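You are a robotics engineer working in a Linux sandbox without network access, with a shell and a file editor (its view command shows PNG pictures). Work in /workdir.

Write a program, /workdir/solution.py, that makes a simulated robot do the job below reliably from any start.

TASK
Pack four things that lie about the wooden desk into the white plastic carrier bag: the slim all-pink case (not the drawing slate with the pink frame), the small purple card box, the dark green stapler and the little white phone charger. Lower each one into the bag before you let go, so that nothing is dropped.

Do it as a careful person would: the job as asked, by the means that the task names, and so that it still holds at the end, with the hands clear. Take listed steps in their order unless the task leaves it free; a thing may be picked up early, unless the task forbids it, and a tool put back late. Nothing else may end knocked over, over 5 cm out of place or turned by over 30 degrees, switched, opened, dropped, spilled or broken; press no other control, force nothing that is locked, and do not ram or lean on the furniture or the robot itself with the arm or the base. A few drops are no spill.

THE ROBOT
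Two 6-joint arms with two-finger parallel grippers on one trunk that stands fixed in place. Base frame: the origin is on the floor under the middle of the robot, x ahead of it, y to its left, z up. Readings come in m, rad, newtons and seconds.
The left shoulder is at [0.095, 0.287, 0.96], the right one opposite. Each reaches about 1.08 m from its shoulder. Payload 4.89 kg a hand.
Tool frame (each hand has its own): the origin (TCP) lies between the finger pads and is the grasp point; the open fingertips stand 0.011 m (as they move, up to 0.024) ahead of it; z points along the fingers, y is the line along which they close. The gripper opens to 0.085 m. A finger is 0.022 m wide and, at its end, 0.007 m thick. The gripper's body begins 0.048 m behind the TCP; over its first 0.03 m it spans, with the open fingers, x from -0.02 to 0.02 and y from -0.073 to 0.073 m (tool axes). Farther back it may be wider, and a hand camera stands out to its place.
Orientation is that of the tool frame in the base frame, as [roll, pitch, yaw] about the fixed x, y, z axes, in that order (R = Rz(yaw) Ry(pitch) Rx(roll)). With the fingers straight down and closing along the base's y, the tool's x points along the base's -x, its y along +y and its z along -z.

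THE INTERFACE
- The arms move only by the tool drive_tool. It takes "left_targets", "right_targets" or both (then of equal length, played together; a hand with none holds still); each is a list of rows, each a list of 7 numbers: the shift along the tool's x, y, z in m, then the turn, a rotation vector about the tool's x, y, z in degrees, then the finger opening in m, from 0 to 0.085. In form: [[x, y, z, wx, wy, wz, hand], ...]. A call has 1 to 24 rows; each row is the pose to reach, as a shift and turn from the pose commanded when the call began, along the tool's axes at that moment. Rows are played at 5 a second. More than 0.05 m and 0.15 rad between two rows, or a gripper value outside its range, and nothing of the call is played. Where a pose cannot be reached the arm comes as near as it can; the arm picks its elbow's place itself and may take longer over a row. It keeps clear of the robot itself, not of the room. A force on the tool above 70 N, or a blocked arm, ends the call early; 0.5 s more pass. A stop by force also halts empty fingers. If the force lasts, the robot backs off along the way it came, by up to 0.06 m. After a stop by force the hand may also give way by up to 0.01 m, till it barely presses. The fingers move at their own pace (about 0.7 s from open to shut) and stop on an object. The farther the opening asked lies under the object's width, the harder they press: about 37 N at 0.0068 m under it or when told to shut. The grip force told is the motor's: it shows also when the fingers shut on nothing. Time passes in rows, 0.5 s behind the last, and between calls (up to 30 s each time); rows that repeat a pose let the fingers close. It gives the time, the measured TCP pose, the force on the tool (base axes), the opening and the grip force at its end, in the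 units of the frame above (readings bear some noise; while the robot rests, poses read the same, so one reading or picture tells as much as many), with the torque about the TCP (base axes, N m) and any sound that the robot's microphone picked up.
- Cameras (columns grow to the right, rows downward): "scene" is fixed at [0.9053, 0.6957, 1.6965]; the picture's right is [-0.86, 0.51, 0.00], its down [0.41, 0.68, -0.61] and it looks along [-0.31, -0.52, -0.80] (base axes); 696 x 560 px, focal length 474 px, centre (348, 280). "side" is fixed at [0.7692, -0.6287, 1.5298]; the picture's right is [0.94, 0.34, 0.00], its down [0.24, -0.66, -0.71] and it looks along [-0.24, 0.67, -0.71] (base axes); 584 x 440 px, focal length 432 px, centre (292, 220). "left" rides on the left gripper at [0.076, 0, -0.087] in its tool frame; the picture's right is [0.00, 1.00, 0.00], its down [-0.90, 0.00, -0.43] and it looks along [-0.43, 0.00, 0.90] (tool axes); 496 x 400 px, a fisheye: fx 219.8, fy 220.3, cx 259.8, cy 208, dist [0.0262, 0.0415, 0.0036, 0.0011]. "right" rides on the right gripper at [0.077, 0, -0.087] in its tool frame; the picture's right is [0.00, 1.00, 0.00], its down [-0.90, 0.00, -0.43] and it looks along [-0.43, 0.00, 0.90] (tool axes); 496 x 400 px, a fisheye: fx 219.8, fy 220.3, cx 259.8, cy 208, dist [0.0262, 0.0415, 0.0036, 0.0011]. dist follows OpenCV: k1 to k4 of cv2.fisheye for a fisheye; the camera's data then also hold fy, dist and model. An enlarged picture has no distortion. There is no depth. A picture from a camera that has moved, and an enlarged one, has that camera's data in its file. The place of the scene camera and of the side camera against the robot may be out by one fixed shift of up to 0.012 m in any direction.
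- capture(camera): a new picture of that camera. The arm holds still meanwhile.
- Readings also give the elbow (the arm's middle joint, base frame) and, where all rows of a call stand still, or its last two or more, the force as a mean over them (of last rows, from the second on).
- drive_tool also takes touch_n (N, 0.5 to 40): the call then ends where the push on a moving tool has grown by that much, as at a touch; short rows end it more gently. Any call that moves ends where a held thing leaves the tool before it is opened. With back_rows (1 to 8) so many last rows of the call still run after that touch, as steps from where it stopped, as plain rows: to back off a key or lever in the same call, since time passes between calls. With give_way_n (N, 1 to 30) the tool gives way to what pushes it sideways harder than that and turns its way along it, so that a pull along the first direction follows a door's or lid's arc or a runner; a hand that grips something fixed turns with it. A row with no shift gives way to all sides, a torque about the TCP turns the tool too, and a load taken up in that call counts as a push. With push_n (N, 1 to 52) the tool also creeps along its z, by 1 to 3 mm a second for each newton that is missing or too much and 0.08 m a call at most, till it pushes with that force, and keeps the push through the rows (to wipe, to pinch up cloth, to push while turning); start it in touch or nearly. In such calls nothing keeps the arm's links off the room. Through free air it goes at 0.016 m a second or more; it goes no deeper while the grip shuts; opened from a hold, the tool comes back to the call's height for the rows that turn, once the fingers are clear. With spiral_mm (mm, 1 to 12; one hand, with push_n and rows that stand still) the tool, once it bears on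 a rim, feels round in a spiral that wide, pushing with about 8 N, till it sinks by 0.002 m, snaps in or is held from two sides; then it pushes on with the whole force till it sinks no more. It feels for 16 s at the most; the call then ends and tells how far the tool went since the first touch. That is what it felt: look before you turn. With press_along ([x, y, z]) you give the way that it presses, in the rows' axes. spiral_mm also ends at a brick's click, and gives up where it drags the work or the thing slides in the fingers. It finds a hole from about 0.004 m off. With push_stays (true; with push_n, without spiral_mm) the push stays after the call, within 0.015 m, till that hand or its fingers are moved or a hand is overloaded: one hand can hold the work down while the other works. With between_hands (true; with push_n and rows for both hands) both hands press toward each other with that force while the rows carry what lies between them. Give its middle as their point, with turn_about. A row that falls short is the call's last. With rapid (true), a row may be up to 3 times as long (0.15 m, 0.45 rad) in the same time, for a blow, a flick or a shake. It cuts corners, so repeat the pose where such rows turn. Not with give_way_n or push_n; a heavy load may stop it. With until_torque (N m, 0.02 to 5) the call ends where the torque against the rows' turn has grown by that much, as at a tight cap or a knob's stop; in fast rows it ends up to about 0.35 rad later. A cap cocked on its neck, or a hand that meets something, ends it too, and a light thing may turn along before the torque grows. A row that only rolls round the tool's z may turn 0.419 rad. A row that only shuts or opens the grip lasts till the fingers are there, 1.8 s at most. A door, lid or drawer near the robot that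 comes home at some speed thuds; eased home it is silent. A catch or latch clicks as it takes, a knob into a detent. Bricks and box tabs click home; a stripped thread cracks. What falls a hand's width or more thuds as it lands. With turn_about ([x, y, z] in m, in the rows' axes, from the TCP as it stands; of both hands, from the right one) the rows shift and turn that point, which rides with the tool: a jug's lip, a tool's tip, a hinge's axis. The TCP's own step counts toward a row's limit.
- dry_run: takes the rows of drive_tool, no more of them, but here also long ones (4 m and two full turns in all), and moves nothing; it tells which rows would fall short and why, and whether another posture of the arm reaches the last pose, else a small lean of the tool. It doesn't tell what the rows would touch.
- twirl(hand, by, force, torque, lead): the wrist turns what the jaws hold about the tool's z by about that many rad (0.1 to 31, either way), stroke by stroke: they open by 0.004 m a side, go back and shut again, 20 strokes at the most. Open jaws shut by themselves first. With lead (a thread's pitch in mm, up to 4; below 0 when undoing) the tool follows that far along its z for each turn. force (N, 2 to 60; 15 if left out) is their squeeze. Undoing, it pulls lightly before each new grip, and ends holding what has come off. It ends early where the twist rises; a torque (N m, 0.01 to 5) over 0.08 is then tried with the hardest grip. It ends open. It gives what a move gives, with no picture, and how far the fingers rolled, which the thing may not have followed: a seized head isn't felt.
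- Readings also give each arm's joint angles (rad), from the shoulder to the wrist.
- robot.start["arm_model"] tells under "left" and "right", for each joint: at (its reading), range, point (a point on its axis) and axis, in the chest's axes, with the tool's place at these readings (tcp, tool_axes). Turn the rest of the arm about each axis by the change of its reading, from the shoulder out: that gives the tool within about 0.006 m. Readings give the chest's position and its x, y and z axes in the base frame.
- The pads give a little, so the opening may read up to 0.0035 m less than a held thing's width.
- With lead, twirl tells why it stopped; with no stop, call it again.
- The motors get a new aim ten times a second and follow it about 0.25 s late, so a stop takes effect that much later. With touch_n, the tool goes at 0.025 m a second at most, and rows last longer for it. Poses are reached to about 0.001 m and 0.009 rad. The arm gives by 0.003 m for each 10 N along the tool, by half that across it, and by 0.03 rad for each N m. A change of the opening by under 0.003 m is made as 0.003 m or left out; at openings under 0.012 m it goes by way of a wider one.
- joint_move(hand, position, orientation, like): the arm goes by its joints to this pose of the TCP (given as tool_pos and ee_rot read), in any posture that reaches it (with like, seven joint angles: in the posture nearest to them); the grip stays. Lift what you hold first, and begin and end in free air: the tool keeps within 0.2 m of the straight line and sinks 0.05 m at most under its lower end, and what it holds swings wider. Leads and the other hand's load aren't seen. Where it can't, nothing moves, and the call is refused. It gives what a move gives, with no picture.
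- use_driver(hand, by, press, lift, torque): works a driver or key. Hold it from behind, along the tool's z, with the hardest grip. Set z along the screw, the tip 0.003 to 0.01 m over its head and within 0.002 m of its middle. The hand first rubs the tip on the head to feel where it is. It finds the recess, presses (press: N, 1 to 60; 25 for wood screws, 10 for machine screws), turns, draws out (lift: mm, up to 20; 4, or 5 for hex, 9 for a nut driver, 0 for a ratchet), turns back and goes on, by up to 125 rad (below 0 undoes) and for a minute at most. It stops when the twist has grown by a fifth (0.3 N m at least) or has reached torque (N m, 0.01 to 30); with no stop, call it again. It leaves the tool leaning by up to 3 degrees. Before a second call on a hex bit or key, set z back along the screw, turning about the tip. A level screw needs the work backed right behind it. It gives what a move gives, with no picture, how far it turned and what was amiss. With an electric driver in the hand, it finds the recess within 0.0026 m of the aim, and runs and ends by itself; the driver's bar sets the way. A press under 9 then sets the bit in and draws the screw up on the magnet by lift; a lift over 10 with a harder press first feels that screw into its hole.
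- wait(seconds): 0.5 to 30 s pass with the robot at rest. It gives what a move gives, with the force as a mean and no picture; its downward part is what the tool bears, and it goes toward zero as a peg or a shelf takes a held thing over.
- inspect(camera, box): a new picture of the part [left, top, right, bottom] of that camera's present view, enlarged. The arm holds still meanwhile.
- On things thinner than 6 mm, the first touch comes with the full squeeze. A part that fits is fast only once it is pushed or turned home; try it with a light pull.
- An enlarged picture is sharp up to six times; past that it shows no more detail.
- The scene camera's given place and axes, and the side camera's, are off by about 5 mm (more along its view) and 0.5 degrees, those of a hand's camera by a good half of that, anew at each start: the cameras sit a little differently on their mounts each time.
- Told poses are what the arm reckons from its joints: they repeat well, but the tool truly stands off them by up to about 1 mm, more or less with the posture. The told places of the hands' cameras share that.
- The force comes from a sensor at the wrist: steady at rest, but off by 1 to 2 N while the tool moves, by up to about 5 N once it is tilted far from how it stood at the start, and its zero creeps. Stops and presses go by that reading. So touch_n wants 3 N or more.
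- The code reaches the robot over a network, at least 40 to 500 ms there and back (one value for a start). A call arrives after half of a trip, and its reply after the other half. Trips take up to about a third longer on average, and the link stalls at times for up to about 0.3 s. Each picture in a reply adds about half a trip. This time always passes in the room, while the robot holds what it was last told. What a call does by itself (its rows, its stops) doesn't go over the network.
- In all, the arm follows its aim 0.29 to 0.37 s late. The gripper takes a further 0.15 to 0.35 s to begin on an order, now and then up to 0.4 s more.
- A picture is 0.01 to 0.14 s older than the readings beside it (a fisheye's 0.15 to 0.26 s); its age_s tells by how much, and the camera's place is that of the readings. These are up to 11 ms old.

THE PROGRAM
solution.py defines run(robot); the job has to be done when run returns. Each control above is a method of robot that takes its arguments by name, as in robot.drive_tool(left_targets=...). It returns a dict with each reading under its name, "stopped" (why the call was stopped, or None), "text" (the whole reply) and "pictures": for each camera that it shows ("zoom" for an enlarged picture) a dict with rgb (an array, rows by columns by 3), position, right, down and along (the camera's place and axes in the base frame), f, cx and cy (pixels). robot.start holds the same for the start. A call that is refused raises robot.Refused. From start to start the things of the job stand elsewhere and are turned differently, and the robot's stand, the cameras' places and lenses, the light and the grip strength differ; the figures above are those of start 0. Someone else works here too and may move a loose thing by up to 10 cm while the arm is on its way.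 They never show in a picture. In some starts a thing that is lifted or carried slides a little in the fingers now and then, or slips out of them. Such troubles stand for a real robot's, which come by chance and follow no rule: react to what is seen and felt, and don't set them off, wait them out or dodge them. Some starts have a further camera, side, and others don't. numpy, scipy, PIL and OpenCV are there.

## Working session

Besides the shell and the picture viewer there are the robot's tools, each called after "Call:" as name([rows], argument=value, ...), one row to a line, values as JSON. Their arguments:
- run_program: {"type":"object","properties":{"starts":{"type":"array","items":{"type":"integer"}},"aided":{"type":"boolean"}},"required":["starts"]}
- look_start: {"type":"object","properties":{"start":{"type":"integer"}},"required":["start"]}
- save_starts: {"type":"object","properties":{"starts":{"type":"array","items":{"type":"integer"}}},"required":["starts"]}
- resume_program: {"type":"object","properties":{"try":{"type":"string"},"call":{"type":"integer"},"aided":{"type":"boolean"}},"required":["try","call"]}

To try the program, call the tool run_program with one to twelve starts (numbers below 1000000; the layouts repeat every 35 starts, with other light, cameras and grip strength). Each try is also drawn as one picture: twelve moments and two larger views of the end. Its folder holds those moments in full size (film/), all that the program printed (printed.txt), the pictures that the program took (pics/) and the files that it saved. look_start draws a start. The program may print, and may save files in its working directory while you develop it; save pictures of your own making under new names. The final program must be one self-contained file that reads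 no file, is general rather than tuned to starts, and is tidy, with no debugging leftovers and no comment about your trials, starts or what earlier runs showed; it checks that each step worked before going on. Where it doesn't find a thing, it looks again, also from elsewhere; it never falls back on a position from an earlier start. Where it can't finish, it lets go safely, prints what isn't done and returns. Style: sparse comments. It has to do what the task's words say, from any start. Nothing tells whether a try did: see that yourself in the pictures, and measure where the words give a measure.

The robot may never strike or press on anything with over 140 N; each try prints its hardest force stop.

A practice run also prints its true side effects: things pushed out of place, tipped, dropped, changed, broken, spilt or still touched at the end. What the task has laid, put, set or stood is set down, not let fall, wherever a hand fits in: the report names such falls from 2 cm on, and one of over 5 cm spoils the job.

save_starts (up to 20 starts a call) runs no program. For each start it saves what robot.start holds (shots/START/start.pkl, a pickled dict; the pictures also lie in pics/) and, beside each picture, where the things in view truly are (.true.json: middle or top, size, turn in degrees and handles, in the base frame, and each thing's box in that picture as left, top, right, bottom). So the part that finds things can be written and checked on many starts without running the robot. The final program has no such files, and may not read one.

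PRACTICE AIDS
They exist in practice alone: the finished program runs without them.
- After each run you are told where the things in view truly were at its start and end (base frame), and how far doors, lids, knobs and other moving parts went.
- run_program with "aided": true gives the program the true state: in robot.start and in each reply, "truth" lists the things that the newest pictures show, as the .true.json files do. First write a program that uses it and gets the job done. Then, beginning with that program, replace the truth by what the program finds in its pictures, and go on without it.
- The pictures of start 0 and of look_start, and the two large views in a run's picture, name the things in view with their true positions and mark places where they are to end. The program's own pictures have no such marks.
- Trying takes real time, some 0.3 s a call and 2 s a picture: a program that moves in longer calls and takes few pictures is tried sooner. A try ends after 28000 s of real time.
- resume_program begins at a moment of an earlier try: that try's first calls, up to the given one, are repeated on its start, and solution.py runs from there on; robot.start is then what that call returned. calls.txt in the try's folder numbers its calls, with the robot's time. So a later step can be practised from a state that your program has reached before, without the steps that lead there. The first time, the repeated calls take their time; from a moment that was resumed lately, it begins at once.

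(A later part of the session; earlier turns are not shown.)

```bash
cd /workdir; cat src/c_act.py; cat src/dev.py; cat tools/rp.py
```

```text
# ---------------------------------------------------------------- the hands

class Hand:
    """An arm with its gripper and camera. Attitudes are (yaw, roll, tilt) from straight down."""

    def __init__(self, robot, side):
        self.robot, self.side = robot, side
        self.read(robot.start)
        self.grip, self.white, self.lens_error = OPEN, None, np.zeros(3)
        self.shoulder = np.add(robot.start["chest position"], robot.start["arm_model"][side]["point"][0])
        camera = robot.start["pictures"][side]
        self.mount = (camera["position"] - self.position) @ rotation(*self.angles)
        column, row = project(camera, camera["position"] + self.axes[:, 2])
        top = max(round(row) - 110, 0)
        self.zoom_box = [round(column) - 110, top, round(column) + 110, top + 220]

    def read(self, reply):
        self.position = np.array(reply[f"{self.side}_tool_pos"])
        self.axes = Rotation.from_euler("xyz", reply[f"{self.side}_ee_rot"]).as_matrix()
        self.angles = Rotation.from_matrix(self.axes @ FLIP).as_euler("ZXY")
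        self.width = reply[f"{self.side}_grip_width"]

    def reaches(self, position, angles):
        x, y, z = position + 0.242 * rotation(*angles)[:, 2] - self.shoulder
        return abs(angles[0]) <= 2.3 and np.hypot(np.sqrt(max(x * x + y * y - 0.133 ** 2, 0)) - 0.1, z) < 0.805

    def play(self, rows, **options):
        reply = self.robot.drive_tool(**{f"{self.side}_targets": [[*map(float, r), self.grip] for r in rows]}, **options)
        self.read(reply)
        return reply["stopped"]

    def move(self, position, angles=None, step=0.04, **options):
        """Goes in a straight line; gives the reason if it was stopped."""
        angles = self.angles if angles is None else np.asarray(angles, float)
        for _ in range(12):
            shift, turn = position - self.position, angles - self.angles
            count = int(max(np.linalg.norm(shift) / step, np.abs(turn).sum() / 0.14)) + 1
            rows = []
            for part in np.minimum(np.arange(1, min(count + 1, 24) + 1) / count, 1):
                spin = Rotation.from_matrix(self.axes.T @ rotation(*(self.angles + part * turn)) @ FLIP)
                rows.append([*(part * shift @ self.axes), *spin.as_rotvec(degrees=True)])
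            stopped = self.play(rows, **options)
            if stopped or count < 24:
                return stopped
        return "the pose is out of reach"

        self.grip = float(min(opening, OPEN))
        self.play([[0] * 6])

    def rise(self, height):
        return self.move(np.array([*self.position[:2], height])) if self.position[2] < height - 0.01 else None

    def picture(self, zoom=False):
        if zoom:
            picture = self.robot.inspect(camera=self.side, box=self.zoom_box)["pictures"]["zoom"]
        else:
            picture = self.robot.capture(camera=self.side)["pictures"][self.side]
        axes = np.array([picture[axis] for axis in ("right", "down", "along")]).T
        return {**picture, "axes": axes, "position": picture["position"] + axes @ self.lens_error}

    def aim(self, eye, angles):
        if self.move(eye - rotation(*angles) @ self.mount, angles):
            raise Trouble(f"the {self.side} arm was stopped on its way to look")

    def scan(self, place, level, wide=False):
        ring = BASELINE * np.array([(-1, 0, 0), (0, 1, 0), (1, 0, 0), (0, -1, 0), (0, 0, 0)])
        eye = np.array([place[0], place[1], level + EYE_HEIGHT])
        back = np.append((self.shoulder - eye)[:2], 0)
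        yaws = (0,) if wide else (0, 0.8, -0.8, 1.57, -1.57, 2.2, -2.2)
        for part, yaw in itertools.product(np.arange(0, 0.6, 0.02), yaws):
            if all(self.reaches(p, (yaw, 0, 0)) for p in eye + part * back + ring - rotation(yaw) @ self.mount):
                break
        pictures = []
        for point in eye + part * back + ring:
            self.aim(point, (yaw, 0, 0))
            pictures.append(self.picture(zoom=not wide))
        return Scan(pictures, level, (0.25, 0.42), 0.002) if wide else Scan(pictures, level, (0.2, 0.2), 0.0013)

    def calibrate(self, scan, desk):
        """Turns the camera about its own place: what the desk then seems to shift is the mount's error."""
        flat = morph(np.abs(scan.z - desk - 0.015) < 0.03, cv2.MORPH_ERODE, 2) & scan.shown
        flat &= np.linalg.norm(scan.ground - scan.eye, axis=-1) < np.hypot(scan.eye[2] - scan.level, 0.19)
        reference = texture(scan.rgb, scan.shown) * flat
        turns, shifts = [], []
        for angles in ((1.3, 0, 0), (0, 0.35, 0), (0, -0.35, 0), (-1.3, 0, 0)):
            self.aim(scan.eye, angles)
            picture = self.picture()
            shift = sheet_shift(reference, texture(*lay_flat(picture, scan.eye, flat.shape, scan.step, scan.level)))
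            if shift is None:
                return
            turns.append((picture["axes"] - scan.axes)[:2])
            shifts.append(-shift * scan.step)
        error = np.linalg.lstsq(np.vstack(turns), np.hstack(shifts), rcond=None)[0]
        if np.linalg.norm(error) < 0.016:
            self.lens_error = error


# ---------------------------------------------------------------- the job

class Job:
    def __init__(self, robot):
        self.hands = {side: Hand(robot, side) for side in ("left", "right")}
        self.desk, self.bag, self.held = None, None, None
        self.surveys, self.last_seen, self.packed = [], {}, set()

    @property
    def travel_height(self):
        return max(self.bag.top + 0.06, self.desk + 0.22) if self.bag else NOMINAL_DESK + 0.28

    def park(self, hand):
        hand.rise(self.travel_height)
        middle = self.bag.mouth[1] if self.bag else 0.0
        place = np.array([0.58, middle + 0.42 * np.sign(hand.shoulder[1]), self.travel_height + 0.06])
        if np.linalg.norm(hand.position - place) > 0.03:
            hand.move(place, (0, 0, 0))

    def take_turn(self, side):
        """Gets the other hand out of the way and this one up to where it can travel."""
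        self.park(self.hands["right" if side == "left" else "left"])
        self.hands[side].rise(self.travel_height)
        return self.hands[side]

    def hand_for(self, place):
        return self.take_turn("left" if place[1] > self.bag.mouth[1] else "right")

    def survey(self, side, x, y):
        hand = self.take_turn(side)
        scan = hand.scan((x, y), NOMINAL_DESK if self.desk is None else self.desk, wide=True)
        self.surveys.append((hand, scan))
        return hand, scan

    def get_bearings(self):
        mouths, levels = [], []
        for number, station in enumerate(STATIONS):
            if number >= 2 and mouths:
                break
            hand, scan = self.survey(*station)
            wood = find_desk(scan)
            if not wood:
                continue
            if not hand.lens_error.any():
                hand.calibrate(scan, wood[0])
            levels.append(wood[0] + (scan.axes @ hand.lens_error)[2] * (number < 2))
            seen = None if mouths else find_bag(scan, wood[0])
            if seen:
                hand.white = seen[1]
                mouths.append(Bag(scan, seen[0], wood[0]))
        if not mouths:
            raise Trouble("the bag was not found")
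        self.desk, self.bag = float(np.mean(levels)), mouths[0]
        for hand in self.hands.values():
            if hand.white is None:
                self.look_into_bag(self.take_turn(hand.side))

    def look_into_bag(self, hand):
        for aside in ((0, 0), (0.03, 0), (-0.03, 0.03), (0, -0.03)):
            scan = hand.scan(self.bag.mouth + aside, self.desk)
            if hand.white is None:
                hand.white = (find_bag(scan, self.desk) or (None, None))[1]
            seen = hand.white is not None and find_bag(scan, self.desk, hand.white)
            if seen:
                self.bag = Bag(scan, seen[0], self.desk)
                if np.linalg.norm(self.bag.mouth - scan.eye[:2]) < 0.05 or any(aside):
                    return scan
        raise Trouble("the bag's opening was not found")

    def sightings(self, kind):
        """Places to look at closely: the last one known, then those of old and of new surveys."""
        if kind in self.last_seen:
            yield self.last_seen.pop(kind)
        known = [t for hand, scan in self.surveys[-2:] for t in find(kind, scan, hand.white, self.desk, 4.5)]
        for thing in sorted(known, key=lambda thing: thing.misfit)[:2]:
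            yield thing.foot
        for station in STATIONS:
            hand, scan = self.survey(*station)
            for thing in find(kind, scan, hand.white, self.desk, 4.5)[:2]:
                yield thing.foot

    def locate(self, kind):
        for place in self.sightings(kind):
            for again in (False, True):
                hand = self.hand_for(place)
                scan = hand.scan(place, self.desk)
                found = find(kind, scan, hand.white, self.desk, 2.8 if again else 4.0)
                if not found:
                    break
                off_centre, place = np.linalg.norm((found[0].foot - place)[:2]), found[0].foot
                if again or (off_centre < 0.03 and found[0].misfit < 2.8):
                    self.last_seen[kind] = place
                    return hand, found[0], scan
        return None

    def choose(self, hand, thing, scan):
        """A grasp together with the spot in the bag that it allows."""
        plans, tried = [], set()
        grasps = plan_grasps(hand, thing, scan, self.bag)
        for grasp in grasps:
            if len(tried) == 5 or (plans and grasp.cost > grasps[0].cost + 2):
                break
            if (grasp.tips[0], grasp.tilt) not in tried:
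                tried.add((grasp.tips[0], grasp.tilt))
                spot = plan_spot(hand, thing, grasp, self.bag)
                if spot:
                    plans.append((grasp, spot))
        return min(plans, key=lambda plan: plan[0].cost + plan[1].cost, default=None)

    def pick(self, hand, thing, grasp):
        target, angles = grasp.pose(thing.foot, grasp.yaw, 0, grasp.opening)
        up = np.array([0, 0, 1.0])
        hand.grip = float(grasp.opening)
        hand.move(np.array([*target[:2], self.travel_height]), angles)
        if hand.move(target + 0.08 * up, angles) or shift_seen(thing, hand.picture(), hand.white) > 0.004:
            return False
        stopped = (hand.move(target + 0.05 * up, angles)
                   or hand.move(target + 0.012 * up, angles, 0.005, touch_n=4)
                   or hand.move(target, angles, 0.0025, touch_n=4))
        if stopped:
            if hand.position[2] > target[2] + 0.006:
                return False
            hand.move(hand.position + 0.003 * up, angles)
        grasp.tips = grasp.tips + max(hand.position[2] - target[2] - 0.003 * bool(stopped), 0) * up
        hand.set_grip(0)
        if not self.holds(hand, thing):
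            hand.set_grip(grasp.opening + 0.004)
            return False
        self.held = hand, thing
        hand.move(hand.position + 0.02 * up, angles, 0.007)
        return True

    @staticmethod
    def holds(hand, thing):
        return -0.007 < hand.width - thing.size[1] < 0.005

    def place(self, hand, thing, grasp, spot):
        target, angles = grasp.pose(spot.foot, spot.yaw, spot.roll, thing.size[1])
        out = rotation(spot.yaw, spot.roll)[:, 2]
        hang = target[2] - spot.foot[2]
        height = max(self.travel_height, self.bag.top + 0.035 + hang)
        entry = target + out * (height - target[2]) / out[2]
        for goal, attitude in ((np.array([*hand.position[:2], height]), None), (entry, angles), (entry, angles)):
            if hand.move(goal, attitude, 0.03) or not self.holds(hand, thing):
                return False
        hand.picture()
        lowest = target - out * (spot.foot[2] - self.desk + 0.015)
        touched = (hand.move((entry + target) / 2, angles, 0.005, touch_n=4)
                   or hand.move(target + 0.015 * out, angles, 0.005, touch_n=4)
                   or hand.move(lowest, angles, 0.002, touch_n=3))
        hand.picture()
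        hand.set_grip(thing.size[1] + 0.008)
        self.held = None
        hand.move(hand.position + 0.04 * out, angles, 0.008)
        hand.move(entry, angles, 0.015)
        return True

    def pack(self, kind):
        for _ in range(5):
            located = self.locate(kind)
            if not located:
                return
            hand, thing, scan = located
            plan = self.choose(hand, thing, scan)
            if not plan:
                return
            if self.pick(hand, thing, plan[0]) and self.place(hand, thing, *plan):
                self.packed.add(kind)
                self.look_into_bag(hand)
                return
            if self.held:
                self.last_seen[kind] = hand.position.copy()
                self.held = None
            hand.move(hand.position + (0, 0, 0.05), step=0.01)

    def work(self):
        self.get_bearings()
        for kind in KINDS:
            self.pack(kind)

    def finish(self):
        for hand in self.hands.values():
            self.park(hand)
        missing = [kind.name for kind in KINDS if kind not in self.packed]
        print("Not packed: " + ", ".join(missing) if missing else "All four things are in the bag.")


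def run(robot):
    job = Job(robot)
    try:
        job.work()
    except (Trouble, robot.Refused) as trouble:
        print("Stopped early:", trouble)
    job.finish()


# ================= development logging =================
import pickle as _pk, time as _time, traceback as _tb
_LOG = []; _T = {}; _NOW = [0.0]
_NAMES = {"card box": "card box", "pink case": "toy harmonica case", "stapler": "stapler", "charger": "phone charger"}
def _r(v, n=4): return np.round(np.asarray(v, float), n).tolist()
def _true(name):
    t = _T.get(name)
    return '' if not t else f"TRUE {t['centre']} yaw {t.get('yaw')} tilt {t.get('tilt')} z {t.get('foot_top_z', t.get('top_z'))} {t.get('corners','')}"
class _Spy:
    def __init__(s, robot):
        s._r = robot; s.start = robot.start; s.Refused = robot.Refused; s._note(robot.start)
    def _note(s, o):
        for t in o.get('truth', []) or []: _T[t['name']] = t
        _NOW[0] = o.get('time', _NOW[0])
    def __getattr__(s, name):
        f = getattr(s._r, name)
        def call(**kw):
            o = f(**kw); s._note(o)
            light = {k: v for k, v in o.items() if k not in ('pictures', 'arm_model')}
            light['pictures'] = {c: {k: v for k, v in p.items() if k != 'rgb'} for c, p in (o.get('pictures') or {}).items()}
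            _LOG.append((name, kw, light))
            if o.get('stopped'): print(f'  [{len(_LOG)}] STOP', o['stopped'][:150], {k: o[k] for k in o if k.endswith(('tool_pos', '_force', 'grip_width')) and k.split('_')[0] + '_targets' in kw})
            if 'sound' in o.get('text', ''): print(f'  [{len(_LOG)}] SOUND', [l for l in o['text'].split('\n') if 'sound' in l])
            return o
        return call
def _wrap(owner, name, after):
    f = owner[name] if isinstance(owner, dict) else getattr(owner, name)
    def g(*a, **k):
        t = _time.process_time(); n = len(_LOG); o = f(*a, **k)
        try: print(f'[{n}-{len(_LOG)} t={_NOW[0]:.0f} cpu={_time.process_time() - t:.1f}] {name}', after(o, *a, **k))
        except Exception as e: print('log error', name, repr(e))
        return o
    if isinstance(owner, dict): owner[name] = g
    else: setattr(owner, name, g)
def _clr(thing, grasp, spot, bag):
    ends = np.array([thing.size[0] / 2 + thing.kind.prongs, thing.size[1] / 2, 0])
    B = np.array(hand_boxes(thing.size[1] + 0.008, grasp.tilt) + [(-ends - grasp.tips, ends - grasp.tips)]); B[:, 1, 2] = 9
    F = rotation(spot.yaw, spot.roll); out = {}
    for nm, P in (('wall', bag.walls), ('cont', bag.contents)):
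        P = P[P[:, 2] > spot.foot[2] + 0.007]
        if len(P) < 3: continue
        q = (P - spot.foot - F @ grasp.tips) @ F
        d = np.sort(np.linalg.norm(np.maximum(np.maximum(B[:, None, 0] - q, q - B[:, None, 1]), 0), axis=2), 1)[:, 1] * 1000
        out[nm] = dict(zip(('+y', '-y', 'body', 'box', 'cam', 'obj'), (int(v) for v in (d[0:12:2].min(), d[1:12:2].min(), d[12:14].min(), d[14], d[15:17].min(), d[17]))))
    return out
def _th(t): return f'{t.kind.name} {_r(t.foot)} yaw {np.degrees(t.yaw):.0f} size {_r(t.size, 3)} misfit {t.misfit:.2f}'
_wrap(Hand, 'calibrate', lambda o, h, *a: f'{h.side} {_r(h.lens_error * 1000, 1)}')
_wrap(Hand, 'scan', lambda o, h, *a, **k: f'{h.side} eye {_r(o.eye, 3)} yaw {h.angles[0]:.2f} {k} desk {find_desk(o)}')
_wrap(Job, 'get_bearings', lambda o, j: f'desk {j.desk:.4f} whites {[h.white for h in j.hands.values()]}')
_wrap(Job, 'look_into_bag', lambda o, j, h: f'mouth {_r(j.bag.mouth, 3)} top {j.bag.top:.3f} walls {len(j.bag.walls)} contents {len(j.bag.contents)} ' + _true('white carrier bag'))
_wrap(globals(), 'find', lambda o, k, *a: f'{k.name}: {[_th(t) for t in o]} ' + _true(_NAMES[k.name]))
_wrap(globals(), 'shift_seen', lambda o, t, *a: f'{o:.4f} ' + _true(_NAMES[t.kind.name]))
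_wrap(Job, 'choose', lambda o, *a: o and f'grasp yaw {o[0].yaw:.2f} tilt {o[0].tilt:.1f} open {o[0].opening:.3f} tips {_r(o[0].tips)} cost {o[0].cost:.1f} | spot {_r(o[1].foot, 3)} yaw {o[1].yaw:.2f} roll {o[1].roll:.1f} cost {o[1].cost:.1f} clr {_clr(a[2], o[0], o[1], a[0].bag)}')
_wrap(Job, 'pick', lambda o, j, h, t, g: f'{o} width {h.width} at {_r(h.position)} ' + _true(_NAMES[t.kind.name]))
_wrap(Job, 'place', lambda o, j, h, t, g, s: f'{o} expected touch at {_r(g.pose(s.foot, s.yaw, s.roll, t.size[1])[0])} ' + _true(_NAMES[t.kind.name]))
for _n in globals().get('_EXTRA', []): _wrap(*_n)
_run = run
def run(robot):
    try: _run(_Spy(robot))
    except Exception: print(_tb.format_exc())
    _pk.dump(({k: v for k, v in robot.start.items() if k != 'pictures'}, _LOG), open('log.pkl', 'wb'))
import sys,time,types,re; sys.path.insert(0,'/workdir/src')
from common import *
from st2 import turbo, gridlines
import main as M
class Run:
    def __init__(s,name):
        s.name=name; s.start,s.L=pickle.load(open(f'/workdir/runs/{name}/log.pkl','rb'))
        fs=[f for f in sorted(glob.glob(f'/workdir/runs/{name}/pics/*.png')) if not os.path.basename(f).startswith('000')]
        s.idx=[i for i,(n,kw,o) in enumerate(s.L,1) if n in('capture','inspect')]
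        s.file=dict(zip(s.idx,fs[-len(s.idx):])); s.txt=open(f'/workdir/runs/{name}/printed.txt').read()
        s.err={m[0]:np.array(eval(m[1]))/1000 for m in re.findall(r'calibrate (\w+) (\[.*?\])',s.txt)}
        s.start['pictures']={c:{k:(np.array(v) if isinstance(v,list) else v) for k,v in lp(f'/workdir/runs/{name}/pics/000_{c}.png').items()} for c in('left','right')}
        s.hands={c:M.Hand(types.SimpleNamespace(start=s.start),c) for c in('left','right')}
        m=re.search(r'whites \[array\((\[.*?\]).*?array\((\[.*?\])',s.txt)
        if m: s.white={'left':np.array(eval(m[1])),'right':np.array(eval(m[2]))}
        s.scans=[(int(m[0]),m[1],'wide' in m[2]) for m in re.findall(r'\[\d+-(\d+) .*?\] scan (\w+) (.*)',s.txt)]
        s.bags=[int(m) for m in re.findall(r'\[\d+-(\d+) .*?\] look_into_bag',s.txt)]
    def side(s,i): return s.L[i-1][1]['camera']
    def pic(s,i,cal=True):
        p=dict(next(iter(s.L[i-1][2]['pictures'].values()))); p['rgb']=cv2.imread(s.file[i])[...,::-1].copy()
        p['axes']=np.array([p[k] for k in('right','down','along')]).T
        if cal: p['position']=p['position']+p['axes']@s.err.get(s.side(i),np.zeros(3))
        return p
    def scan(s,last,level=0.725,cal=True):
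        k=s.idx.index(last); P=[s.pic(i,cal) for i in s.idx[k-4:k+1]]
        return M.Scan(P,level,(0.25,0.42),0.002) if s.L[last-1][0]=='capture' else M.Scan(P,level,(.2,.2),.0013)
    def truth(s,i):
        T={t['name']:t for t in s.start.get('truth',[])}
        for n,kw,o in s.L[:i]:
            for t in o.get('truth',[]): T[t['name']]=t
        return T
    def bag(s,last,desk=0.725):
        sc=s.scan(last); return sc,M.Bag(sc,M.find_bag(sc,desk,s.white[s.side(last)])[0],desk)
def show(sc,w,hi=.93):
    col=turbo(sc.z,hi=hi); col[~sc.solid]//=3
    return [np.clip(sc.rgb/w*170,0,255).astype(np.uint8),col]
def showbag(bag,n=308):
    fl=turbo(np.where(np.isinf(bag.floor),0,bag.floor)); fl[np.isinf(bag.floor)]=0
    wl=np.zeros(bag.floor.shape); np.maximum.at(wl,bag.cells(bag.walls),bag.walls[:,2]); fl[wl>0]=turbo(wl)[wl>0]
    return gridlines(cv2.resize(fl[15:85,15:85],(n,n),interpolation=0),bag.mouth[0]-.14,bag.mouth[1]-.14,.28/n)
```

```bash
cd /workdir; ls runs/008_start0 runs/008_start0/film runs/008_start33; cat runs/008_start33/printed.txt | cut -c1-330; cat tools/t3.py tools/t4.py tools/lg.py
```

```text
runs/008_start0:
calls.txt
film
film.png
log.pkl
pics
printed.txt
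solution.py

runs/008_start0/film:
00_0s.png
01_26s.png
02_46s.png
03_71s.png
04_89s.png
05_124s.png
06_149s.png
07_187s.png
08_226s.png
09_282s.png
10_333s.png
11_398s.png

runs/008_start33:
calls.txt
film
film.png
log.pkl
pics
printed.txt
solution.py
[1-11 t=10 cpu=0.9] scan right eye [0.68, -0.12, 1.14] yaw -0.00 {'wide': True} desk (np.float64(0.7348489170612014), np.float32(3.867651))
[11-19 t=24 cpu=0.2] calibrate right [3.6, -2.1, 0.1]
[20-30 t=36 cpu=0.8] scan left eye [0.75, 0.421, 1.14] yaw -0.00 {'wide': True} desk (np.float64(0.7348209929665059), np.float32(3.899873))
[30-38 t=49 cpu=0.2] calibrate left [0.6, 0.2, -0.3]
[39-49 t=60 cpu=0.9] scan left eye [0.708, 0.02, 1.125] yaw 0.80 {} desk (np.float64(0.7237865362631424), np.float32(4.113037))
[39-49 t=60 cpu=1.0] look_into_bag mouth [0.704, 0.023] top 0.913 walls 2074 contents 2 TRUE [0.746, 0.032, 0.778] yaw None tilt None z 0.915 [[0.888, 0.014, 0.741], [0.787, 0.163, 0.778], [0.588, 0.104, 0.821], [0.676, -0.095, 0.771]]
[0-49 t=60 cpu=3.2] get_bearings desk 0.7345 whites [array([121.53516, 129.74878, 141.031  ], dtype=float32), array([111.56177 , 115.3418  , 125.573975], dtype=float32)]
[49-49 t=60 cpu=0.0] find card box: [] TRUE [0.892, 0.464, 0.76] yaw -4.0 tilt 0 z [0.75, 0.77] 
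[49-49 t=60 cpu=0.0] find card box: ['card box [0.8934, 0.4627, 0.7486] yaw 176 size [0.09, 0.06, 0.02] misfit 1.25'] TRUE [0.892, 0.464, 0.76] yaw -4.0 tilt 0 z [0.75, 0.77] 
[49-59 t=71 cpu=0.9] scan left eye [0.893, 0.461, 1.124] yaw 2.20 {} desk (np.float64(0.7336615535732627), np.float32(4.2901244))
[59-59 t=71 cpu=0.0] find card box: ['card box [0.8918, 0.4632, 0.7521] yaw 177 size [0.09, 0.06, 0.02] misfit 0.68'] TRUE [0.892, 0.464, 0.76] yaw -4.0 tilt 0 z [0.75, 0.77] 
[59-59 t=71 cpu=5.2] choose grasp yaw -0.06 tilt 0.0 open 0.076 tips [0.0, 0.0, 0.003] cost 0.0 | spot [0.709, 0.018, 0.739] yaw 0.00 roll 0.0 cost 1.3 clr {'wall': {'+y': 17, '-y': 11, 'body': 38, 'box': 25, 'cam': 17, 'obj': 18}}
[62-62 t=83 cpu=0.0] shift_seen 0.0000 TRUE [0.892, 0.464, 0.76] yaw -4.0 tilt 0 z [0.75, 0.77] 
[59-67 t=93 cpu=0.0] pick True width 0.0601 at [0.8917, 0.4627, 0.7889] TRUE [0.892, 0.463, 0.78] yaw -3.0 tilt 0 z [0.77, 0.79] 
  [74] STOP stopped in row 17 (left hand): the force on the tool changed by as much as was asked; the commanded pose now lies on the row's line, as far along as t {'left_tool_pos': [0.7091, 0.0177, 0.7488], 'left_force': [-1.5, -1.0, 1.9], 'left_grip_width': 0.0601, 'left_gripper_force': 24.5}
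[67-78 t=122 cpu=0.1] place True expected touch at [0.7089, 0.0178, 0.7604] TRUE [0.709, 0.018, 0.74] yaw 0.0 tilt 0 z [0.729, 0.75] 
[78-88 t=131 cpu=0.9] scan left eye [0.704, 0.023, 1.125] yaw 0.80 {} desk (np.float64(0.7287867414399), np.float32(4.144538))
[78-88 t=131 cpu=1.0] look_into_bag mouth [0.704, 0.022] top 0.915 walls 1934 contents 488 TRUE [0.745, 0.032, 0.776] yaw None tilt None z 0.918 [[0.887, 0.014, 0.742], [0.788, 0.163, 0.778], [0.594, 0.1, 0.82], [0.673, -0.096, 0.765]]
[88-88 t=131 cpu=0.0] find pink case: ['pink case [0.6812, -0.1841, 0.7325] yaw 90 size [0.105, 0.039, 0.02] misfit 0.98'] TRUE [0.678, -0.18, 0.738] yaw -90.0 tilt 0 z [0.728, 0.748] 
[88-88 t=131 cpu=0.0] find pink case: [] TRUE [0.678, -0.18, 0.738] yaw -90.0 tilt 0 z [0.728, 0.748] 
[89-99 t=143 cpu=0.9] scan right eye [0.679, -0.181, 1.125] yaw 0.00 {} desk (np.float64(0.7287648503657427), np.float32(3.9841785))
[99-99 t=143 cpu=0.0] find pink case: ['pink case [0.6791, -0.1801, 0.7325] yaw 90 size [0.105, 0.039, 0.02] misfit 0.82'] TRUE [0.678, -0.18, 0.738] yaw -90.0 tilt 0 z [0.728, 0.748] 
[99-99 t=143 cpu=3.1] choose grasp yaw -1.57 tilt 0.0 open 0.055 tips [-0.014, 0.0, 0.003] cost 2.4 | spot [0.709, 0.027, 0.752] yaw 0.00 roll 0.0 cost 3.2 clr {'wall': {'+y': 13, '-y': 16, 'body': 47, 'box': 42, 'cam': 34, 'obj': 15}}
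[102-102 t=153 cpu=0.0] shift_seen 0.0010 TRUE [0.678, -0.18, 0.738] yaw -90.0 tilt 0 z [0.728, 0.748] 
  [105] STOP stopped in row 6 (right hand): the force on the tool changed by as much as was asked; the commanded pose now lies on the row's line, as far along as t {'right_tool_pos': [0.6787, -0.166, 0.7588], 'right_force': [-0.6, -1.1, 1.3], 'right_grip_width': 0.0552, 'right_gripper_force': 0.0}
[99-108 t=163 cpu=0.0] pick True width 0.0387 at [0.6787, -0.166, 0.7815] TRUE [0.679, -0.18, 0.758] yaw -90.0 tilt 0 z [0.747, 0.768] 
  [115] STOP stopped in row 9 (right hand): the force on the tool changed by as much as was asked; the commanded pose now lies on the row's line, as far along as t {'right_tool_pos': [0.6949, 0.0263, 0.7841], 'right_force': [0.4, -0.3, -0.1], 'right_grip_width': 0.0387, 'right_gripper_force': 24.7}
[108-119 t=188 cpu=0.1] place True expected touch at [0.6948, 0.0267, 0.7809] TRUE [0.709, 0.027, 0.76] yaw 0.0 tilt 0 z [0.749, 0.77] 
[119-129 t=196 cpu=1.0] scan right eye [0.704, 0.026, 1.124] yaw -0.80 {} desk (np.float64(0.743118188674691), np.float32(3.998413))
[119-129 t=196 cpu=1.0] look_into_bag mouth [0.705, 0.026] top 0.915 walls 1823 contents 731 TRUE [0.745, 0.032, 0.776] yaw None tilt None z 0.918 [[0.887, 0.014, 0.742], [0.787, 0.163, 0.778], [0.594, 0.1, 0.82], [0.673, -0.096, 0.764]]
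[129-129 t=196 cpu=0.0] find stapler: [] TRUE [0.794, 0.52, 0.762] yaw 98.0 tilt 0 z [0.75, 0.774] 
[129-129 t=196 cpu=0.0] find stapler: ['stapler [0.7925, 0.5183, 0.7466] yaw 97 size [0.114, 0.03, 0.04] misfit 0.97'] TRUE [0.794, 0.52, 0.762] yaw 98.0 tilt 0 z [0.75, 0.774] 
[130-140 t=209 cpu=0.9] scan left eye [0.792, 0.519, 1.125] yaw 0.80 {} desk (np.float64(0.73375027020781), np.float32(3.8634124))
[140-140 t=209 cpu=0.0] find stapler: ['stapler [0.7943, 0.5197, 0.7531] yaw 98 size [0.114, 0.03, 0.04] misfit 0.56'] TRUE [0.794, 0.52, 0.762] yaw 98.0 tilt 0 z [0.75, 0.774] 
[140-140 t=209 cpu=2.8] choose grasp yaw 1.71 tilt 0.0 open 0.046 tips [-0.007, 0.0, 0.016] cost 1.0 | spot [0.71, 0.031, 0.766] yaw -0.17 roll 0.1 cost 9.9 clr {'wall': {'+y': 28, '-y': 21, 'body': 48, 'box': 45, 'cam': 61, 'obj': 11}}
[143-143 t=217 cpu=0.0] shift_seen 0.0000 TRUE [0.794, 0.52, 0.762] yaw 98.0 tilt 0 z [0.75, 0.774] 
[140-148 t=226 cpu=0.0] pick True width 0.0267 at [0.7958, 0.5123, 0.8099] TRUE [0.794, 0.52, 0.782] yaw 97.0 tilt 0 z [0.769, 0.794] 
  [155] STOP stopped in row 7 (left hand): the force on the tool changed by as much as was asked; the commanded pose now lies on the row's line, as far along as th {'left_tool_pos': [0.7021, 0.0269, 0.8106], 'left_force': [-0.9, 0.6, 0.4], 'left_grip_width': 0.0267, 'left_gripper_force': 24.7}
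[148-159 t=252 cpu=0.1] place True expected touch at [0.7028, 0.0279, 0.8056] TRUE [0.71, 0.027, 0.782] yaw -10.0 tilt 0 z [0.769, 0.794] 
[159-169 t=261 cpu=0.9] scan left eye [0.704, 0.026, 1.124] yaw 0.80 {} desk (np.float64(0.7237156297909734), np.float32(4.035267))
[159-169 t=261 cpu=1.0] look_into_bag mouth [0.711, 0.021] top 0.915 walls 1978 contents 667 TRUE [0.745, 0.032, 0.776] yaw None tilt None z 0.918 [[0.887, 0.014, 0.742], [0.787, 0.163, 0.777], [0.593, 0.1, 0.82], [0.673, -0.096, 0.765]]
[169-169 t=261 cpu=0.1] find charger: ['charger [0.8167, -0.2768, 0.7325] yaw 180 size [0.04, 0.034, 0.022] misfit 1.54'] TRUE [0.823, -0.269, 0.736] yaw -85.0 tilt 0 z [0.725, 0.747] 
[169-169 t=261 cpu=0.0] find charger: ['charger [0.8681, 0.465, 0.7543] yaw 90 size [0.04, 0.034, 0.022] misfit 3.12'] TRUE [0.823, -0.269, 0.736] yaw -85.0 tilt 0 z [0.725, 0.747] 
[170-180 t=274 cpu=0.9] scan right eye [0.818, -0.273, 1.124] yaw -0.80 {} desk (np.float64(0.7286988137562641), np.float32(3.9986188))
[180-180 t=274 cpu=0.1] find charger: ['charger [0.8149, -0.2709, 0.7325] yaw 0 size [0.04, 0.034, 0.022] misfit 1.76', 'charger [0.883, -0.1734, 0.7792] yaw 41 size [0.04, 0.034, 0.022] misfit 3.16'] TRUE [0.823, -0.269, 0.736] yaw -85.0 tilt 0 z [0.725, 0.747] 
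[180-180 t=274 cpu=2.1] choose grasp yaw 0.00 tilt -0.1 open 0.050 tips [0.0, 0.0, 0.0041] cost 0.7 | spot [0.706, 0.026, 0.811] yaw 0.00 roll 0.0 cost 6.3 clr {'wall': {'+y': 15, '-y': 34, 'body': 54, 'box': 47, 'cam': 79, 'obj': 41}, 'cont': {'+y': 124, '-y': 74, 'body': 140, 'box': 148, 'cam': 146, 'obj': 103}}
[183-183 t=281 cpu=0.0] shift_seen 0.0010 TRUE [0.823, -0.269, 0.736] yaw -85.0 tilt 0 z [0.725, 0.747] 
[180-188 t=290 cpu=0.0] pick True width 0.0341 at [0.813, -0.2714, 0.7769] TRUE [0.823, -0.271, 0.755] yaw -89.0 tilt 1 z [0.744, 0.767] 
  [195] STOP stopped in row 8 (right hand): the force on the tool changed by as much as was asked; the commanded pose now lies on the row's line, as far along as t {'right_tool_pos': [0.704, 0.0256, 0.8433], 'right_force': [0.3, -0.4, 1.0], 'right_grip_width': 0.0341, 'right_gripper_force': 24.5}
[188-199 t=313 cpu=0.1] place True expected touch at [0.7034, 0.0259, 0.8384] TRUE [0.708, 0.025, 0.82] yaw -89.0 tilt 4 z [0.807, 0.833] 
[199-209 t=321 cpu=1.0] scan right eye [0.711, 0.026, 1.124] yaw -0.80 {} desk (np.float64(0.7383691175954732), np.float32(3.9987566))
[199-209 t=321 cpu=1.1] look_into_bag mouth [0.683, -0.01] top 0.916 walls 1921 contents 603 TRUE [0.744, 0.032, 0.776] yaw None tilt None z 0.918 [[0.887, 0.016, 0.742], [0.784, 0.164, 0.778], [0.591, 0.097, 0.82], [0.675, -0.097, 0.765]]
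All four things are in the bag.
from rp import *
ims=[]
for name in sys.argv[1:]:
    r=Run(name)
    for i in r.bags[:4]:
        sc,bag=r.bag(i); ims+=show(sc,r.white[r.side(i)])+[showbag(bag)]
save('a.png',grid(ims,6))
from rp import *
import itertools
r=Run('008_start0'); sc,bag=r.bag(r.bags[0]); W=bag.walls; W=W[np.linalg.norm(W[:,:2]-bag.mouth,axis=1)<.15]
r2=Run('008_start33'); _,b2=r2.bag(r2.bags[0]); W2=b2.walls-[.1,0,0]; W2=W2[np.linalg.norm(W2[:,:2]-bag.mouth,axis=1)<.15]
W=M.thinned(np.vstack([W,W2])); np.save('walls.npy',W); print(bag.mouth,len(W))
def table(name,L,w,tips,tilt,z,yaws,ys):
    ends=np.array([L/2,w/2,0]); tips=np.array(tips)
    sh=M.Sweep(M.hand_boxes(w+.008,tilt)); so=M.Sweep([(-ends-tips,ends-tips)])
    print(name,'z',z,'tips',tips,'tilt',tilt)
    for y in ys:
        best=[]
        for yaw in yaws:
            for roll in np.arange(-4,5)*.1:
                F=M.rotation(yaw,roll); xs=np.arange(.58,.66,.004); O=np.c_[xs,np.full(len(xs),y),np.full(len(xs),z+abs(np.sin(roll))*w/2)]+F@tips
                P=W[W[:,2]>z+.02]; q=(P[None]-O[:,None])@F
                idx=np.ravel_multi_index(tuple(np.moveaxis(((q-sh.LOW)/sh.CELL).astype(int).clip(0,sh.SHAPE-1),-1,0)),sh.SHAPE)
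                dh=np.sort(sh.gap[idx],1)[:,2]; do=np.sort(so.gap[idx],1)[:,2]; d=np.minimum(dh,do)-.008*abs(roll)-.002*abs(yaw); k=d.argmax()
                best.append((d[k],dh[k],do[k],xs[k],yaw,roll))
        b=max(best); print(f'   y {y:.3f} hand {b[1]*1000:.0f} obj {b[2]*1000:.0f} x {b[3]:.3f} yaw {b[4]:.2f} roll {b[5]:.1f}')
Y=np.arange(-3,4)*.15; ys=np.arange(-.04,.085,.01)
table('card',.09,.06,[0,0,.003],0,.729,Y,ys)
table('case',.105,.039,[-.025,0,.003],0,.729,Y,ys)
table('case',.105,.039,[.025,0,.003],0,.729,Y,ys)
table('stapler',.118,.03,[0,0,.02],0,.729,Y,ys)
table('stapler',.118,.03,[0,0,.02],0,.749,Y,ys)
table('charger',.056,.034,[0,0,.003],0,.729,Y,ys)
table('charger',.056,.034,[0,0,.003],0,.749,Y,ys)
from common import *
import sys
def loadlog(run):
    st,L=pickle.load(open(f'/workdir/runs/{run}/log.pkl','rb')); return st,L
if __name__=='__main__':
    st,L=loadlog(sys.argv[1]); a,b=int(sys.argv[2]),int(sys.argv[3])
    for i,(n,kw,o) in enumerate(L,1):
        if a<=i<=b:
            if n!='drive_tool': print(i,n); continue
            s='left' if 'left_targets' in kw else 'right'
            T={t['name']:t for t in o.get('truth',[])}
            print(i,s[0],len(kw[s+'_targets']),'t',o['time'],o[s+'_tool_pos'],o[s+'_force'],o[s+'_grip_width'],'STOP' if o['stopped'] else '',*[f"| {k[:4]} {T[k]['centre']}{T[k].get('yaw','')}/{T[k].get('tilt','')}" for k in('white carrier bag','card box','toy harmonica case','stapler','phone charger') if k in T])
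```

```bash
cd /workdir/tools; python t3.py 008_start0 008_start33
```

```text
(no output)
```

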